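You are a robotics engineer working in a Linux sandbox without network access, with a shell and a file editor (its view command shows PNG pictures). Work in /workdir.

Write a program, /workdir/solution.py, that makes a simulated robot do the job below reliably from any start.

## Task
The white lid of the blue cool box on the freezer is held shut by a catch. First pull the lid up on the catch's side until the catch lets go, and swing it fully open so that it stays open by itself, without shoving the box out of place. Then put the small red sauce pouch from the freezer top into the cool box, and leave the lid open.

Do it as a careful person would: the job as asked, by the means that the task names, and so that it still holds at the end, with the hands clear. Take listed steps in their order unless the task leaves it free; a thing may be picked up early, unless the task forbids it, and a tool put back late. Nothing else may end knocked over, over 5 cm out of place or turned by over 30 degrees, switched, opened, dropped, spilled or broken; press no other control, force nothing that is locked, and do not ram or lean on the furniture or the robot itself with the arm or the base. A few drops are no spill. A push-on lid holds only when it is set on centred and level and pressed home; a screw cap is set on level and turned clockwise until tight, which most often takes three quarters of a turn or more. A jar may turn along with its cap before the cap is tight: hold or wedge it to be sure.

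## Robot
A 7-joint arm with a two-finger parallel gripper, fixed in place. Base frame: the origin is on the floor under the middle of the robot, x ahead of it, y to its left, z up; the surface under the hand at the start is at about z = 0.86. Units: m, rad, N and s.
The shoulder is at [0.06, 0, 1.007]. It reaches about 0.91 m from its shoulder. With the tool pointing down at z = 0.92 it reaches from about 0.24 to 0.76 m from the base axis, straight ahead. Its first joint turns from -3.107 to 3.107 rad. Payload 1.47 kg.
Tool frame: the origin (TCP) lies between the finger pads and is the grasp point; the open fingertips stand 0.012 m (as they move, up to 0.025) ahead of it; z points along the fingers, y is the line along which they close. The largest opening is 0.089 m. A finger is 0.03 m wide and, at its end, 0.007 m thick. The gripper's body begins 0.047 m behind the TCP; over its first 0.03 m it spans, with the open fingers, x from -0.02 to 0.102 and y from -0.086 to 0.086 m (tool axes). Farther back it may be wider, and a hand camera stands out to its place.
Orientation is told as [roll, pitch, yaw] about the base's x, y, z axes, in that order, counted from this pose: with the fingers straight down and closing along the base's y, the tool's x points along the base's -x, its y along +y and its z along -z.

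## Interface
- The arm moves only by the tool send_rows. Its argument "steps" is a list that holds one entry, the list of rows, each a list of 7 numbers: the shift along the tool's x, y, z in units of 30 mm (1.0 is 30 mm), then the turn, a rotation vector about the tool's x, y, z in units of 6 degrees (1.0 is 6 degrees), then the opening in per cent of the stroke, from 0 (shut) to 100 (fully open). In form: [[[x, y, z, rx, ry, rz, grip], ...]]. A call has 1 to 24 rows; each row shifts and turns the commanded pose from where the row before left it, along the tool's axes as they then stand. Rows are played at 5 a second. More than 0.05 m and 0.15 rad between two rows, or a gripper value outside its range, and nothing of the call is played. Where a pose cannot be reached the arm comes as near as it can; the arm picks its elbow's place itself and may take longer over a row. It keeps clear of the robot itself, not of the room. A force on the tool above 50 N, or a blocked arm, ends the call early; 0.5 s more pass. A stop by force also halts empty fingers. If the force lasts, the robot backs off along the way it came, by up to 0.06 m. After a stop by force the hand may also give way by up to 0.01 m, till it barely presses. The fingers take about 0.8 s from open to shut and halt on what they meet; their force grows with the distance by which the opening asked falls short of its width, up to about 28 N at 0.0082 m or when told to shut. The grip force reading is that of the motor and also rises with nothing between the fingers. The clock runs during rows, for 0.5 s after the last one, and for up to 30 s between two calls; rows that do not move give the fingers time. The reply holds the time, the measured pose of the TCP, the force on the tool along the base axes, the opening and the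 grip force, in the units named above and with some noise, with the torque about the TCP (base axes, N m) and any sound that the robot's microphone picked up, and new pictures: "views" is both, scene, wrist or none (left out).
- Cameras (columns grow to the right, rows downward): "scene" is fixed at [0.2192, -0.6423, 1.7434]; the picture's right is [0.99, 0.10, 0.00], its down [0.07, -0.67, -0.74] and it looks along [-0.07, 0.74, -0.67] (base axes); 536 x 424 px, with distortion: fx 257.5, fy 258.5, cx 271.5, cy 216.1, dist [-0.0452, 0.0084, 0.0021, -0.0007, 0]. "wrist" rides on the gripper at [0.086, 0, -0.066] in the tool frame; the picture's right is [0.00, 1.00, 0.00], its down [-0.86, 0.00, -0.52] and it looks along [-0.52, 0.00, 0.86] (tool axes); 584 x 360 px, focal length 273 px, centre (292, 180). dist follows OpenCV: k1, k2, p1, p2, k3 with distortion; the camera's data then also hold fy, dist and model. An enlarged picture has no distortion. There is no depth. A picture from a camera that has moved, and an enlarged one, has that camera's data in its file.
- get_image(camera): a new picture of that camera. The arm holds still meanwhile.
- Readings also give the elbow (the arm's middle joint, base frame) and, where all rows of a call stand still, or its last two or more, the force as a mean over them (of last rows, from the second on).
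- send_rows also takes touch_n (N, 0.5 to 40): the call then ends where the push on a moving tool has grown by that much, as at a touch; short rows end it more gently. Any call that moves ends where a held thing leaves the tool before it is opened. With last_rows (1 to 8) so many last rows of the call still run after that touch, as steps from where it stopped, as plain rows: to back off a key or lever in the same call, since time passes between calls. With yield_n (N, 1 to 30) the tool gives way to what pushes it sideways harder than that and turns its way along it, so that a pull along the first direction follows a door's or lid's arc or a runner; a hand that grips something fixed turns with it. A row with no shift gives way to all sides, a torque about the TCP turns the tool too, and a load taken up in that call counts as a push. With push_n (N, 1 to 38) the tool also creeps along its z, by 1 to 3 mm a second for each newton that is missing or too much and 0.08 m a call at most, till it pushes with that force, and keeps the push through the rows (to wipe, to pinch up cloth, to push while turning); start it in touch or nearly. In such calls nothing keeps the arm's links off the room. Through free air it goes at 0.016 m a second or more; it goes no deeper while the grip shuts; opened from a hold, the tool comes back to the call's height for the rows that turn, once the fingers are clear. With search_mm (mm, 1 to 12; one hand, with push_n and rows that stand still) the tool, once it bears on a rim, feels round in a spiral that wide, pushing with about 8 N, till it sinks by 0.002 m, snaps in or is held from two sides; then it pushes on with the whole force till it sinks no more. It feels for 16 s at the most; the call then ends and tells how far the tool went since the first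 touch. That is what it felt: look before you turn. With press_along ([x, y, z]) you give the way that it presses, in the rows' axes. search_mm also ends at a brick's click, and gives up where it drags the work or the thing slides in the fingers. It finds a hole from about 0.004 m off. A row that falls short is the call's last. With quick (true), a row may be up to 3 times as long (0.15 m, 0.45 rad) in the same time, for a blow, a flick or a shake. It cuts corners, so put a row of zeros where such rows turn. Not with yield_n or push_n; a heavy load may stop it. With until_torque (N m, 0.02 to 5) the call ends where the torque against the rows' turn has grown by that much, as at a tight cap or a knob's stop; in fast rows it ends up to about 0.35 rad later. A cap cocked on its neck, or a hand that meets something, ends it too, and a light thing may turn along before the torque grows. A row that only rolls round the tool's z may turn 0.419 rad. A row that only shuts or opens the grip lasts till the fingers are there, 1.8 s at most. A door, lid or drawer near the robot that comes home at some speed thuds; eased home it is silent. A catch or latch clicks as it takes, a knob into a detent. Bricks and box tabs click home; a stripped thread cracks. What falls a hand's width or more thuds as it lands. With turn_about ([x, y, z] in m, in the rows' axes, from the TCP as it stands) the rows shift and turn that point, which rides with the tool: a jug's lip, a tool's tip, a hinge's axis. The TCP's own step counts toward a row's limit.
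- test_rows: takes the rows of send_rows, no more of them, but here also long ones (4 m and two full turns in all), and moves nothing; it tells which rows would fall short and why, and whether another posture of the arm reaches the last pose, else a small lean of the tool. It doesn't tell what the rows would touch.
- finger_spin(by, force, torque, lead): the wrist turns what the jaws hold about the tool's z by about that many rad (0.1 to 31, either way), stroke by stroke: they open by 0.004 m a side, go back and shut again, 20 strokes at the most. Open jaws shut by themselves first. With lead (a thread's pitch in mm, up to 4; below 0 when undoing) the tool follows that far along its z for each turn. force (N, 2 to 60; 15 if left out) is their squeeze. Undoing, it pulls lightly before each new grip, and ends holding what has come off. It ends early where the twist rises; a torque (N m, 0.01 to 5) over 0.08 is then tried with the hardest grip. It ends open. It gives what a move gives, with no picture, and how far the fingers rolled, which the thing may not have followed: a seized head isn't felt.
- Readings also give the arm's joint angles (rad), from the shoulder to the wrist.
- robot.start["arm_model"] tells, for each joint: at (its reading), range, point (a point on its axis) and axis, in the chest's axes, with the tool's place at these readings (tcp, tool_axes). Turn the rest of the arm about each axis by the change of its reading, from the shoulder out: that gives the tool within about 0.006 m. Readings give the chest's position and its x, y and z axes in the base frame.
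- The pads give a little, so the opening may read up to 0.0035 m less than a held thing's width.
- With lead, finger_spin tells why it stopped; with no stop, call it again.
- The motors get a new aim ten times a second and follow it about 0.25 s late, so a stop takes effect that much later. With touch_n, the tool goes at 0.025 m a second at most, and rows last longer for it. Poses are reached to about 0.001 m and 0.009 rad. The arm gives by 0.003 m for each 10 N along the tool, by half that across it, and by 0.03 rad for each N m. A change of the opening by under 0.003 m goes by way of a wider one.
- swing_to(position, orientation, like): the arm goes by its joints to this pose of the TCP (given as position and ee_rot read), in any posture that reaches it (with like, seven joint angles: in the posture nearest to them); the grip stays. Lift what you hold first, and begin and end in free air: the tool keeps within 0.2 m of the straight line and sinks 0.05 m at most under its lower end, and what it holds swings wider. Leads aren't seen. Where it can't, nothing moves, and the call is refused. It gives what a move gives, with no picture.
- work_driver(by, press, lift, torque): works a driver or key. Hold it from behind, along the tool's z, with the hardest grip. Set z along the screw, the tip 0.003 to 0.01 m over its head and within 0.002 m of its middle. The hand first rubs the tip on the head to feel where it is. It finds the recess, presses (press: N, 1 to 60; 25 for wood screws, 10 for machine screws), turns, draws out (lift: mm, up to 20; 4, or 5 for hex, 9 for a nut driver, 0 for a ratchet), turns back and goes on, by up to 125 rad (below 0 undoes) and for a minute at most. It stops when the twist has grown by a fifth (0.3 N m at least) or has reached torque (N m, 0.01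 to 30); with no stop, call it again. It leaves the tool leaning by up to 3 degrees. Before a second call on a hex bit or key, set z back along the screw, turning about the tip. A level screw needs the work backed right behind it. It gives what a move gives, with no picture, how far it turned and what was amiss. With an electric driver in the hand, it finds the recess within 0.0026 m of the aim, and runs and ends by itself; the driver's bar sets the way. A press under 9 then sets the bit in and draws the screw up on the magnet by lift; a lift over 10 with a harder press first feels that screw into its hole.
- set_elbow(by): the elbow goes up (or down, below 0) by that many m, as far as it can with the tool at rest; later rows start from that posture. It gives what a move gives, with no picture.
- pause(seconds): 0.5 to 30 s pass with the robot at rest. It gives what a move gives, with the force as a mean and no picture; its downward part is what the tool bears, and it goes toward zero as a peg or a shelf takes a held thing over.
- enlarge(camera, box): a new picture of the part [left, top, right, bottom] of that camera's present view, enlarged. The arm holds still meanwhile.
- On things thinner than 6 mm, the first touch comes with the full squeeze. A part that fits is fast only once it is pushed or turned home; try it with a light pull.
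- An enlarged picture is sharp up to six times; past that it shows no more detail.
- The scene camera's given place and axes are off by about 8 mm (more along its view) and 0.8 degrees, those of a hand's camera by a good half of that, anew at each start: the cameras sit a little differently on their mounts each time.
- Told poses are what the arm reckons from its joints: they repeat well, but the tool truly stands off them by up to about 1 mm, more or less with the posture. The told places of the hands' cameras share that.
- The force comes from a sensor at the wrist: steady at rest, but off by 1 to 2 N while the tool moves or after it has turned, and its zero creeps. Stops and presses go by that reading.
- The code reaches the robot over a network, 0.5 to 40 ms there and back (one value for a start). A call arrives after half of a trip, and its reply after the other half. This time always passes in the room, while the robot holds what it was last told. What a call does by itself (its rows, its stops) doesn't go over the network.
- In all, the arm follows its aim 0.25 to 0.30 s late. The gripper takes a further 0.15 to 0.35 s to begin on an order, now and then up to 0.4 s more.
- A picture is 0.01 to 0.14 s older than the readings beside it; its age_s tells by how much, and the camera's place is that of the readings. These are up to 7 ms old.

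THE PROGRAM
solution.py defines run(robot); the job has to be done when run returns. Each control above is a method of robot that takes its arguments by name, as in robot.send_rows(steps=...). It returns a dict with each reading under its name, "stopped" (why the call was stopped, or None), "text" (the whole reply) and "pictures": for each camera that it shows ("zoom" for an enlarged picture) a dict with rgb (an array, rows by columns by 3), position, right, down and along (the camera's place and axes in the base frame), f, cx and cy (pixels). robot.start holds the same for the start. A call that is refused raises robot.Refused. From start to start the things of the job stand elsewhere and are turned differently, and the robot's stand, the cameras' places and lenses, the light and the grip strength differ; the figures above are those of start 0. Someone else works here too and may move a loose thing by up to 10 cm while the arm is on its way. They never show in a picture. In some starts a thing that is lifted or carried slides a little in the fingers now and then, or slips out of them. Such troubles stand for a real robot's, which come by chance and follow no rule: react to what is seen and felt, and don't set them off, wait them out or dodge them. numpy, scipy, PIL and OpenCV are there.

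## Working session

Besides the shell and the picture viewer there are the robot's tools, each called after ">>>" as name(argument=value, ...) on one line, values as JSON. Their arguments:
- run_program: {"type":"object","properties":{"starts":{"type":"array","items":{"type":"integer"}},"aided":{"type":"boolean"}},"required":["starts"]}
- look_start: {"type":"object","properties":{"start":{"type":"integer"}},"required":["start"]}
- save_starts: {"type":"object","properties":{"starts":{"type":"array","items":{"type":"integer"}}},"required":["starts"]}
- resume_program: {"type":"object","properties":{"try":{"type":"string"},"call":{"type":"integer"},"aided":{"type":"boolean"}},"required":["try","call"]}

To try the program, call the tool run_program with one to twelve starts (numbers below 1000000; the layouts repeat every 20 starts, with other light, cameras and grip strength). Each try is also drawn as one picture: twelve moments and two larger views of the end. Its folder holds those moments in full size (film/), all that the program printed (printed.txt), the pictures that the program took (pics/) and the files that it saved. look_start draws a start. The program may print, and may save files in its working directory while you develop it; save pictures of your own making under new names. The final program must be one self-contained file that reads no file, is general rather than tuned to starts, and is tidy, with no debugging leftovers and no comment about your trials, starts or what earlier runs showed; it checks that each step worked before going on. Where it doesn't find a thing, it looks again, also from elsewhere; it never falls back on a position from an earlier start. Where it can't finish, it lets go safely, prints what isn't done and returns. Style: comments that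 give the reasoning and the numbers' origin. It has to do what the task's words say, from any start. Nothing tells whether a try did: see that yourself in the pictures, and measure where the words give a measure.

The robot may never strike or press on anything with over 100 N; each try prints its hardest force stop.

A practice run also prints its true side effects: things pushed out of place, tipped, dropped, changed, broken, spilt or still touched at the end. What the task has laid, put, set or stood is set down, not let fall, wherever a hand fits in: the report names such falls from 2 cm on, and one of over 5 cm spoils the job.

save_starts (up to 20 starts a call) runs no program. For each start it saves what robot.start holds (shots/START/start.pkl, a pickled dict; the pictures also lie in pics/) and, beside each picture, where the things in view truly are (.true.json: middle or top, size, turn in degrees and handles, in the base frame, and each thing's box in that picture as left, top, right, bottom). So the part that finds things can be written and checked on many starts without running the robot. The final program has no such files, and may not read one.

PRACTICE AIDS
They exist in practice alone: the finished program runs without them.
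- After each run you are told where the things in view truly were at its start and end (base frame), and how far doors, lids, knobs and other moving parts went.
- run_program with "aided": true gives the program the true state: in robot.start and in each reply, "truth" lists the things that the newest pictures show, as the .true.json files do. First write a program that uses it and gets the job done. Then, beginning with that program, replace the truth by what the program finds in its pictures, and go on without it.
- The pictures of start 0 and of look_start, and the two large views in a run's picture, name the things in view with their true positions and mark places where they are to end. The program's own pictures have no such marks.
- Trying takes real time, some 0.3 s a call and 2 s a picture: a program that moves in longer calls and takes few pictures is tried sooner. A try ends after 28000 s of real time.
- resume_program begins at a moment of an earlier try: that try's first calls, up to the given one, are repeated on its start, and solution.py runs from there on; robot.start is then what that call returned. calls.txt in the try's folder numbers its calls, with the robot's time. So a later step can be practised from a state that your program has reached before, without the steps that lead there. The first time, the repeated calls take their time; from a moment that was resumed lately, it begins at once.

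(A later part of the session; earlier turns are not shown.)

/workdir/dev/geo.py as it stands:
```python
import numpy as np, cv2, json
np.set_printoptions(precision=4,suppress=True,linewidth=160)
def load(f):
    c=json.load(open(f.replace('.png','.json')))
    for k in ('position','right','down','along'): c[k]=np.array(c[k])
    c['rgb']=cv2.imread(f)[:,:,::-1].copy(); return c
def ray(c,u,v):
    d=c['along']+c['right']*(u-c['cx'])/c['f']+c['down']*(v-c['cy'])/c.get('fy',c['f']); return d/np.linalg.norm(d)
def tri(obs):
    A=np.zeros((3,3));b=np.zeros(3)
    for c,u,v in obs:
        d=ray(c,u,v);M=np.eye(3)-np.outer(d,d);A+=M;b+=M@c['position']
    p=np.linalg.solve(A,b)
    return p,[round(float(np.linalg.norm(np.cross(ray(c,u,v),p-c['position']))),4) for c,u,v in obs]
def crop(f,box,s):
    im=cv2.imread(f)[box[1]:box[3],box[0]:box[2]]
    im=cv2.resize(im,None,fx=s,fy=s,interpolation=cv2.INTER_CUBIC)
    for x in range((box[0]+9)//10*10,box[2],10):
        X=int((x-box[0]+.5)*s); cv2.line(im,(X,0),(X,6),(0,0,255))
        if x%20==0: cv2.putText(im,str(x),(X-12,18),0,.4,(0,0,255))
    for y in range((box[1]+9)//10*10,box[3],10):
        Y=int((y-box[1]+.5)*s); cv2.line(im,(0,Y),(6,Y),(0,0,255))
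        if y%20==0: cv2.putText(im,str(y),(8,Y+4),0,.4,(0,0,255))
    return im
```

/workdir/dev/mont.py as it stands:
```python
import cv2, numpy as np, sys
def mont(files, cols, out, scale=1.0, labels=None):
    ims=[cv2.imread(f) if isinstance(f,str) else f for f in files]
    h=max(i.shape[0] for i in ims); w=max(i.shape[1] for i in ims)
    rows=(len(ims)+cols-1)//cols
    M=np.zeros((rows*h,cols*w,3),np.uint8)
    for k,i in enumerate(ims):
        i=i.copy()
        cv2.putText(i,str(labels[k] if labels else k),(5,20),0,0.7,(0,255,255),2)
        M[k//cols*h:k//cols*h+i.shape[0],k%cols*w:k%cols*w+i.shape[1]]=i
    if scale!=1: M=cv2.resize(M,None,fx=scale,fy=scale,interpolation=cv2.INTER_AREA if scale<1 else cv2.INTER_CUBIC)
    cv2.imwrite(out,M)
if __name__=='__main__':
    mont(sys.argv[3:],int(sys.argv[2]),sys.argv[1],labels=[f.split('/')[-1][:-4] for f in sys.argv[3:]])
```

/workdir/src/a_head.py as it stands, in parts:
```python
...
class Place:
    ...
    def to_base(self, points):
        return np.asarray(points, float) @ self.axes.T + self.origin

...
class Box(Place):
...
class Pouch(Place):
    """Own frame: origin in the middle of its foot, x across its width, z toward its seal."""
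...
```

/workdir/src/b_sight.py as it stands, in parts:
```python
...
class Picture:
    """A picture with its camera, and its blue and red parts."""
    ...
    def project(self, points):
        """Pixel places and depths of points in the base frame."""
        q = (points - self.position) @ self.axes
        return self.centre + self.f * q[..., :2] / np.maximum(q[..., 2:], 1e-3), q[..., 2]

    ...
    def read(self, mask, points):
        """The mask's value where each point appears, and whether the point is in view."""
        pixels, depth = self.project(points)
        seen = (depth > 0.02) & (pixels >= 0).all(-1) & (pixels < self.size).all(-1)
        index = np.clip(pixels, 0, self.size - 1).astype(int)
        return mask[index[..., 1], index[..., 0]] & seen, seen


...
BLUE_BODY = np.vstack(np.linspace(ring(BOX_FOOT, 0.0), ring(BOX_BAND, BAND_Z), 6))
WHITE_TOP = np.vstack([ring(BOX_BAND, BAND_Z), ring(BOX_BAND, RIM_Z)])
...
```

>>> run_program(starts=[0,1,19], aided=true)

```text
start 0: the program ran to its end; ended at 92 s after 56 calls; force stops 0; side effects: none; picture: runs/008_start0/film.png
truly, at the start (base frame, m): cool box lid middle [0.506, 0.277, 1.187], turned to -0.0 degrees (shut 0.0, open 105.0); small chilli sauce pouch middle [0.522, 0.095, 0.92], turned -163.0 degrees; cool box middle [0.508, 0.278, 1.005], turned 0.0 degrees
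truly, at the end (base frame, m): cool box lid middle [0.505, 0.475, 1.268], turned to 105.0 degrees (shut 0.0, open 105.0); small chilli sauce pouch middle [0.522, 0.095, 0.92], turned -163.0 degrees; cool box middle [0.508, 0.277, 1.005], turned 0.0 degrees
truly, parts that move: cool box lid turns from 0 (shut) to 105 (open) degrees: -0 at the start, -0 to 105 on the way, 105 at the end; cool box handle turns from -96 (shut) to 96 (open) degrees: -96 at the start, -96 to -96 on the way, -96 at the end
not done: the box's place could not be measured

start 1: the program ran to its end; ended at 86 s after 55 calls; force stops 0; side effects: none; picture: runs/008_start1/film.png
truly, at the start (base frame, m): cool box lid middle [0.518, -0.127, 1.187], turned to -0.0 degrees (shut 0.0, open 105.0); small chilli sauce pouch middle [0.239, -0.514, 0.92], turned -45.0 degrees; cool box middle [0.52, -0.127, 1.005], turned -45.0 degrees; cool box handle middle [0.613, -0.029, 1.085], turned to -96.0 degrees (shut -96.0, open 96.0)
truly, at the end (base frame, m): cool box lid middle [0.658, 0.014, 1.268], turned to 105.0 degrees (shut 0.0, open 105.0); small chilli sauce pouch middle [0.239, -0.514, 0.92], turned -45.0 degrees; cool box middle [0.519, -0.128, 1.005], turned -45.0 degrees
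truly, parts that move: cool box lid turns from 0 (shut) to 105 (open) degrees: -0 at the start, -0 to 105 on the way, 105 at the end; cool box handle turns from -96 (shut) to 96 (open) degrees: -96 at the start, -96 to -96 on the way, -96 at the end
not done: the box's place could not be measured

start 19: the program ran to its end; ended at 61 s after 40 calls; force stops 0; side effects: none; picture: runs/008_start19/film.png
truly, at the start (base frame, m): cool box lid middle [0.303, 0.483, 1.187], turned to -0.0 degrees (shut 0.0, open 105.0); small chilli sauce pouch middle [0.361, 0.258, 0.92], turned -40.0 degrees; cool box middle [0.304, 0.484, 1.005], turned 45.0 degrees
truly, at the end (base frame, m): cool box lid middle [0.163, 0.623, 1.268], turned to 105.0 degrees (shut 0.0, open 105.0); small chilli sauce pouch middle [0.361, 0.258, 0.92], turned -40.0 degrees; cool box middle [0.305, 0.484, 1.005], turned 45.0 degrees
truly, parts that move: cool box lid turns from 0 (shut) to 105 (open) degrees: -0 at the start, -0 to 105 on the way, 105 at the end; cool box handle turns from -96 (shut) to 96 (open) degrees: -96 at the start, -96 to -96 on the way, -96 at the end
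not done: the box's place could not be measured
```

```bash
cd /workdir; cut -c1-230 runs/008_start0/log.txt | head -70; ls runs/008_start0/pics/*wrist.png; python3 dev/mont.py dev/m.png 2 $(ls runs/008_start0/pics/*wrist.png | tail -n +3 | head -4)
```

```text
 #1 send_ t1.6 p[ 0.327 -0.018  1.333] F[-0.6, -0.2, -0.1] gap 0.0888 q[1.6, -0.6, -0.7, 1.1, -0.6, 2.4, -2.5] pouch [0.522, 0.095, 0.92] y-163.0 t0 lid -0.0
 #2 send_ t2.5 p[ 0.27  -0.     1.343] F[-0.3, 0.1, -0.1] gap 0.0888 q[1.5, -0.6, -0.5, 1.1, -0.5, 2.5, -2.4] pouch [0.522, 0.095, 0.92] y-163.0 t0 lid -0.0
 #3 pause F[-0.07, 0.0, 0.01] pouch [0.522, 0.095, 0.92] y-163.0 t0 lid -0.0
 #4 pic wrist pouch [0.522, 0.095, 0.92] y-163.0 t0 lid -0.0
 #5 pic scene pouch [0.522, 0.095, 0.92] y-163.0 t0 lid -0.0
>> fit_box (0.0s) [0.504 0.273] 0.3 ERR [-4.3 -4.5  0.3] share 0.72 n=2
>> fit_box (0.0s) [0.472 0.312] 79.4 ERR [-36.   34.3  79.4] share 0.37 n=2
>> fit_box (0.1s) [0.504 0.273] 0.3 ERR [-4.3 -4.5  0.3] share 0.72 n=2
 #6 send_ t8.6 p[0.207 0.173 1.343] F[2.2, -1.9, 0.2] gap 0.0888 q[1.8, -0.4, -0.4, 1.1, -0.2, 2.4, -2.6] pouch [0.522, 0.095, 0.92] y-163.0 t0 lid -0.0
 #7 pause F[2.17, -1.51, 0.14] pouch [0.522, 0.095, 0.92] y-163.0 t0 lid -0.0
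 #8 pic wrist pouch [0.522, 0.095, 0.92] y-163.0 t0 lid -0.0
 #9 pic scene pouch [0.522, 0.095, 0.92] y-163.0 t0 lid -0.0
>> fit_box (0.0s) [0.503 0.272] 0.2 ERR [-5.4 -5.5  0.2] share 0.66 n=2
>> fit_box (0.0s) [0.446 0.328] 89.0 ERR [-61.9  49.8  89. ] share 0.37 n=2
>> fit_box (0.1s) [0.503 0.272] 0.2 ERR [-5.5 -5.5  0.2] share 0.66 n=2
 #10 send_ t15.8 p[ 0.206 -0.173  1.343] F[-2.7, 1.7, -0.4] gap 0.0888 q[1.3, -0.8, -0.4, 1.0, -0.8, 2.7, -2.2] pouch [0.522, 0.095, 0.92] y-163.0 t0 lid -0.0
 #11 pause F[-2.82, 1.37, -0.3] pouch [0.522, 0.095, 0.92] y-163.0 t0 lid -0.0
 #12 pic wrist pouch [0.522, 0.095, 0.92] y-163.0 t0 lid -0.0
 #13 pic scene pouch [0.522, 0.095, 0.92] y-163.0 t0 lid -0.0
>> fit_box (0.0s) [0.502 0.275] -0.1 ERR [-6.4 -2.9 -0.1] share 0.61 n=2
>> fit_box (0.0s) [0.444 0.33 ] 89.7 ERR [-63.9  52.1  89.7] share 0.54 n=2
>> fit_box (0.0s) [0.502 0.275] 179.9 ERR [-6.4 -2.9 -0.1] share 0.61 n=2
 #14 send_ t24.2 p[0.047 0.266 1.343] F[4.4, -2.3, 0.9] gap 0.0888 q[1.8, -0.2, -0.1, 1.1, -0.0, 2.3, -2.9] pouch [0.522, 0.095, 0.92] y-163.0 t0 lid -0.0
 #15 pause F[4.31, -2.17, 0.48] pouch [0.522, 0.095, 0.92] y-163.0 t0 lid -0.0
 #16 pic wrist pouch [0.522, 0.095, 0.92] y-163.0 t0 lid -0.0
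 #17 pic scene pouch [0.522, 0.095, 0.92] y-163.0 t0 lid -0.0
>> fit_box (0.0s) [0.501 0.275] 0.6 ERR [-6.8 -2.8  0.6] share 0.61 n=2
>> fit_box (0.0s) [0.443 0.33 ] 90.7 ERR [-65.3  52.3 -89.3] share 0.50 n=2
>> fit_box (0.1s) [0.501 0.275] 180.6 ERR [-6.8 -2.8  0.6] share 0.60 n=2
 #18 send_ t34.0 p[ 0.047 -0.144  1.343] F[-2.5, 1.4, -0.3] gap 0.0888 q[1.6, -0.8, 0.0, 1.0, 0.1, 3.0, -0.7] pouch [0.522, 0.095, 0.92] y-163.0 t0 lid -0.0
 #19 pause F[-2.63, 1.63, -0.31] pouch [0.522, 0.095, 0.92] y-163.0 t0 lid -0.0
 #20 pic wrist pouch [0.522, 0.095, 0.92] y-163.0 t0 lid -0.0
 #21 pic scene pouch [0.522, 0.095, 0.92] y-163.0 t0 lid -0.0
>> fit_box (0.0s) [0.507 0.274] 0.9 ERR [-1.3 -4.3  0.9] share 0.56 n=2
>> fit_box (0.0s) [0.444 0.329] 90.7 ERR [-63.8  51.4 -89.3] share 0.54 n=2
>> fit_box (0.1s) [0.486 0.317] 41.6 ERR [-21.9  38.8  41.6] share 0.20 n=2
>> survey (16.9s) None
 #22 swing t39.7 p[0.012 0.031 1.365] F[-3.2, 2.1, -0.4] gap 0.0888 q[1.0, -0.6, 0.0, 1.1, 0.4, 2.8, -1.0] pouch [0.522, 0.095, 0.92] y-163.0 t0 lid -0.0
 #23 swing t41.1 p[0.136 0.153 1.35 ] F[-4.4, 2.1, -1.4] gap 0.0888 q[0.4, -0.3, -0.0, 1.2, 0.7, 2.6, -1.3] pouch [0.522, 0.095, 0.92] y-163.0 t0 lid -0.0
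 #24 swing t43.3 p[0.334 0.115 1.315] F[-5.9, 1.0, -2.2] gap 0.0888 q[-0.2, -0.1, -0.0, 1.4, 0.9, 2.4, -1.6] pouch [0.522, 0.095, 0.92] y-163.0 t0 lid -0.0
 #25 swing t45.4 p[ 0.463 -0.112  1.262] F[-6.9, -1.1, -2.4] gap 0.0888 q[-0.8, 0.2, -0.0, 1.5, 1.2, 2.2, -1.9] pouch [0.522, 0.095, 0.92] y-163.0 t0 lid -0.0
 #26 pause F[-7.08, -1.08, -2.45] pouch [0.522, 0.095, 0.92] y-163.0 t0 lid -0.0
 #27 pic wrist pouch [0.522, 0.095, 0.92] y-163.0 t0 lid -0.0
>> rim_shows (0.0s) False
>> fit_box (0.0s) [0.507 0.283] 0.2 ERR [-0.7  5.   0.2] share 0.78 n=1
>> box_is_there (0.0s) True
>> study_box (0.1s) 
 #28 send_ t49.5 p[ 0.462 -0.114  1.262] F[-6.6, -1.2, -2.3] gap 0.0000 q[-0.8, 0.2, -0.0, 1.5, 1.2, 2.2, -1.9] pouch [0.522, 0.095, 0.92] y-163.0 t0 lid -0.0
 #29 swing t51.0 p[ 0.496 -0.058  1.201] F[-8.4, 1.0, -2.9] gap 0.0000 q[-0.7, 0.2, 0.0, 1.7, 1.2, 2.1, -1.2] pouch [0.522, 0.095, 0.92] y-163.0 t0 lid -0.0
 #30 swing t52.4 p[0.508 0.011 1.135] F[-8.4, 2.8, -2.9] gap 0.0000 q[-0.6, 0.2, 0.1, 1.9, 1.3, 2.0, -0.6] pouch [0.522, 0.095, 0.92] y-163.0 t0 lid -0.0
 #31 pause F[-8.23, 2.88, -2.94] pouch [0.522, 0.095, 0.92] y-163.0 t0 lid -0.0
 #32 pic wrist pouch [0.522, 0.095, 0.92] y-163.0 t0 lid -0.0
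>> box_is_there (0.0s) True
 #33 send_ t58.1 p[0.507 0.115 1.135] F[0.1, -0.2, -0.1] gap 0.0000 q[-0.5, 0.1, 0.2, 2.1, 1.4, 1.8, -0.6] pouch [0.522, 0.095, 0.92] y-163.0 t0 lid -0.0
 #34 send_ t60.5 p[0.508 0.125 1.135] F[0.1, -0.4, 0.0] gap 0.0000 q[-0.5, 0.1, 0.2, 2.1, 1.4, 1.8, -0.6] pouch [0.522, 0.095, 0.92] y-163.0 t0 lid -0.0 STOP stopped in row 9: the force on the tool changed by as much as was asked;
>> touch_box (0.1s) True
>> touch_box (0.1s) [0.507 0.278] 0.2 ERR [-0.7  0.3  0.2]
 #35 send_ t61.2 p[0.508 0.123 1.135] F[-0.1, 0.1, -0.1] gap 0.0000 q[-0.5, 0.1, 0.2, 2.1, 1.4, 1.8, -0.6] pouch [0.522, 0.095, 0.92] y-163.0 t0 lid -0.0
 #36 pause F[-0.06, 0.0, 0.04] pouch [0.522, 0.095, 0.92] y-163.0 t0 lid -0.0
 #37 send_ t63.9 p[0.507 0.124 1.162] F[0.4, 1.0, -2.5] gap 0.0000 q[-0.5, 0.0, 0.2, 2.0, 1.4, 1.8, -0.5] pouch [0.522, 0.095, 0.92] y-163.0 t0 lid 4.8
 #38 pause F[0.08, 0.98, -2.43] pouch [0.522, 0.095, 0.92] y-163.0 t0 lid 4.7
 #39 send_ t70.3 p[0.505 0.2   1.316] F[0.1, -1.2, -1.5] gap 0.0000 q[-0.4, -0.2, 0.2, 2.0, 1.7, 1.6, -0.2] pouch [0.522, 0.095, 0.92] y-163.0 t0 lid 43.3
 #40 send_ t75.6 p[0.501 0.356 1.391] F[0.1, -0.6, -0.3] gap 0.0000 q[-0.3, -0.3, 0.6, 1.9, 1.9, 1.0, -0.1] pouch [0.522, 0.095, 0.92] y-163.0 t0 lid 105.0
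 #41 send_ t76.9 p[0.5   0.386 1.393] F[0.2, -1.1, -0.1] gap 0.0000 q[-0.2, -0.3, 0.6, 1.8, 1.9, 0.9, -0.1] pouch [0.522, 0.095, 0.92] y-163.0 t0 lid 105.0
 #42 send_ t78.4 p[0.5   0.285 1.393] F[-0.2, -0.4, -0.3] gap 0.0000 q[-0.3, -0.4, 0.4, 1.9, 1.9, 1.2, -0.0] pouch [0.522, 0.095, 0.92] y-163.0 t0 lid 105.0
>> lift_lid (0.0s) None
 #43 swing t79.8 p[0.538 0.166 1.376] F[-0.2, -2.0, 0.2] gap 0.0000 q[-0.4, -0.2, 0.2, 1.8, 1.7, 1.5, -0.6] pouch [0.522, 0.095, 0.92] y-163.0 t0 lid 105.0
 #44 swing t81.4 p[0.53  0.028 1.325] F[0.3, -2.9, 0.4] gap 0.0000 q[-0.6, -0.0, 0.1, 1.6, 1.4, 1.9, -1.2] pouch [0.522, 0.095, 0.92] y-163.0 t0 lid 105.0
 #45 swing t82.9 p[ 0.465 -0.109  1.261] F[0.9, -3.6, 1.0] gap 0.0000 q[-0.7, 0.2, -0.1, 1.5, 1.2, 2.2, -1.9] pouch [0.522, 0.095, 0.92] y-163.0 t0 lid 105.0
 #46 pause F[1.23, -3.78, 1.07] pouch [0.522, 0.095, 0.92] y-163.0 t0 lid 105.0
runs/008_start0/pics/000_wrist.png
runs/008_start0/pics/004_wrist.png
runs/008_start0/pics/009_wrist.png
runs/008_start0/pics/014_wrist.png
runs/008_start0/pics/019_wrist.png
runs/008_start0/pics/024_wrist.png
runs/008_start0/pics/033_wrist.png
runs/008_start0/pics/039_wrist.png
runs/008_start0/pics/059_wrist.png
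runs/008_start0/pics/063_wrist.png
runs/008_start0/pics/067_wrist.png
```

View /workdir/dev/m.png

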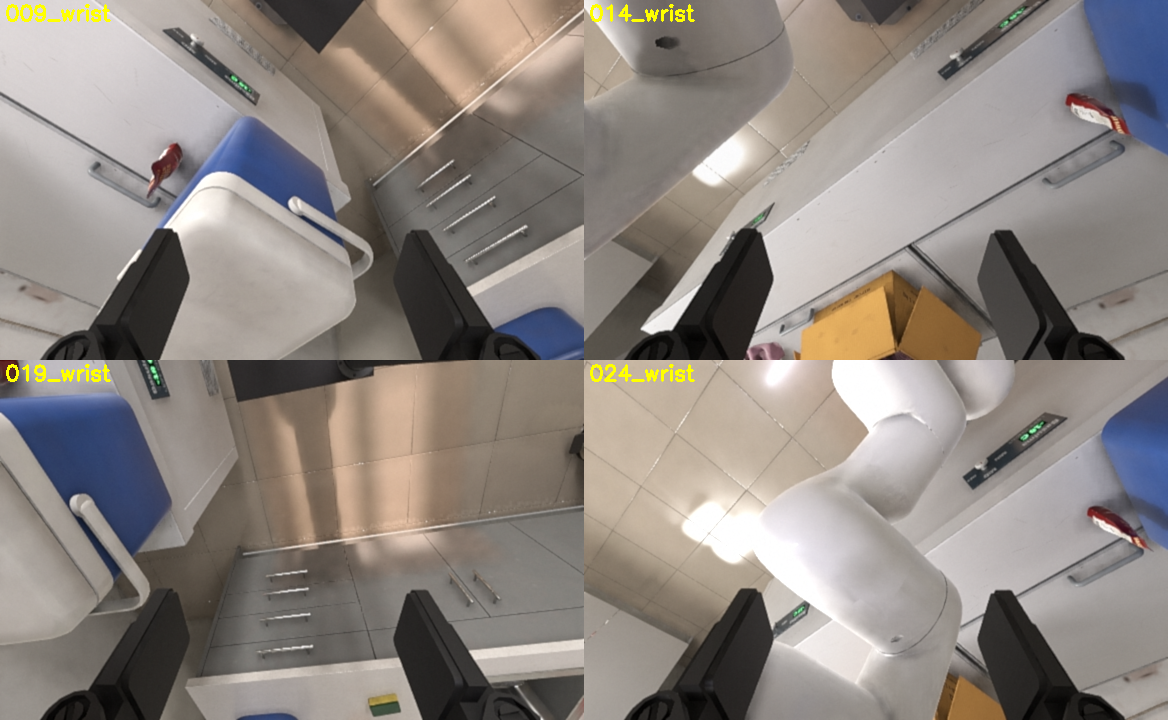

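```bash
cd /workdir; cut -c1-150 runs/008_start0/log.txt | tail -n +71 | head -24; cat > dev/show.py <<'E'
import sys; sys.path.insert(0,'dev')
from geo import load; from mont import mont
exec(''.join(open('src/'+f).read() for f in ('a_head.py','b_sight.py','c_arm.py')))
def marked(f,box=None,pouch=None):
    P=Picture(load(f)); im=cv2.imread(f)
    for m,c in ((P.blue,(0,255,255)),(P.red,(0,255,0))): im[m&~ndimage.binary_erosion(m)]=c
    for thing,pts in ((box,np.vstack([BLUE_BODY[:124],WHITE_TOP])),(pouch,Pouch.POINTS)):
        if thing is not None:
            px,d=P.project(thing.to_base(pts))
            for u,v in px[d>0.02]:
                if abs(u)<2000 and abs(v)<2000: cv2.circle(im,(int(u),int(v)),1,(255,0,255),-1)
    return im
if __name__=='__main__':
    b=Box(*map(float,sys.argv[1:3]),np.radians(float(sys.argv[3])))
    mont([marked(f,b) for f in sys.argv[4:]],2,'dev/m.png')
E
python3 dev/show.py .508 .278 0 runs/008_start0/pics/0{33,39,59}_wrist.png
```

```text
 #47 pic wrist pouch [0.522, 0.095, 0.92] y-163.0 t0 lid 105.0
>> rim_shows (0.0s) False
>> fit_box (0.0s) [0.508 0.283] 0.3 ERR [-0.5  5.9  0.3] share 0.42 n=1
 #48 pic scene pouch [0.522, 0.095, 0.92] y-163.0 t0 lid 105.0
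>> fit_box (0.0s) [0.508 0.283] 0.3 ERR [-0.5  5.9  0.3] share 0.42 n=1
>> fit_box (0.0s) [0.451 0.339] 90.6 ERR [-56.7  62.  -89.4] share 0.26 n=1
>> fit_box (0.0s) [0.508 0.283] 0.3 ERR [-0.5  5.9  0.3] share 0.42 n=1
 #49 swing t87.0 p[ 0.466 -0.104  1.261] F[1.4, -3.7, 0.8] gap 0.0000 q[-0.7, 0.2, -0.1, 1.5, 1.2, 2.2, -1.9] pouch [0.522, 0.095, 0.92] y-163.0 t0 li
 #50 pause F[1.26, -3.65, 0.73] pouch [0.522, 0.095, 0.92] y-163.0 t0 lid 105.0
 #51 pic wrist pouch [0.522, 0.095, 0.92] y-163.0 t0 lid 105.0
>> rim_shows (0.0s) False
>> fit_box (0.0s) [0.508 0.283] 0.2 ERR [-0.1  5.9  0.2] share 0.40 n=1
 #52 pic scene pouch [0.522, 0.095, 0.92] y-163.0 t0 lid 105.0
>> fit_box (0.0s) [0.508 0.283] 0.2 ERR [-0.1  5.9  0.2] share 0.40 n=1
>> fit_box (0.0s) [0.453 0.339] 90.3 ERR [-55.5  62.  -89.7] share 0.27 n=1
>> fit_box (0.0s) [0.514 0.338] 180.3 ERR [ 6.  60.9  0.3] share 0.24 n=1
 #53 swing t91.0 p[ 0.466 -0.104  1.261] F[1.5, -3.6, 0.9] gap 0.0000 q[-0.7, 0.2, -0.1, 1.5, 1.2, 2.2, -1.9] pouch [0.522, 0.095, 0.92] y-163.0 t0 li
 #54 pause F[1.44, -3.65, 1.01] pouch [0.522, 0.095, 0.92] y-163.0 t0 lid 105.0
 #55 pic wrist pouch [0.522, 0.095, 0.92] y-163.0 t0 lid 105.0
>> rim_shows (0.0s) False
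>> fit_box (0.0s) [0.507 0.283] 0.3 ERR [-0.7  6.   0.3] share 0.40 n=1
 #56 pic scene pouch [0.522, 0.095, 0.92] y-163.0 t0 lid 105.0
>> fit_box (0.0s) [0.507 0.283] 0.3 ERR [-0.7  6.   0.3] share 0.40 n=1
>> fit_box (0.0s) [0.457 0.347] 99.6 ERR [-50.9  69.7 -80.4] share 0.15 n=1
```

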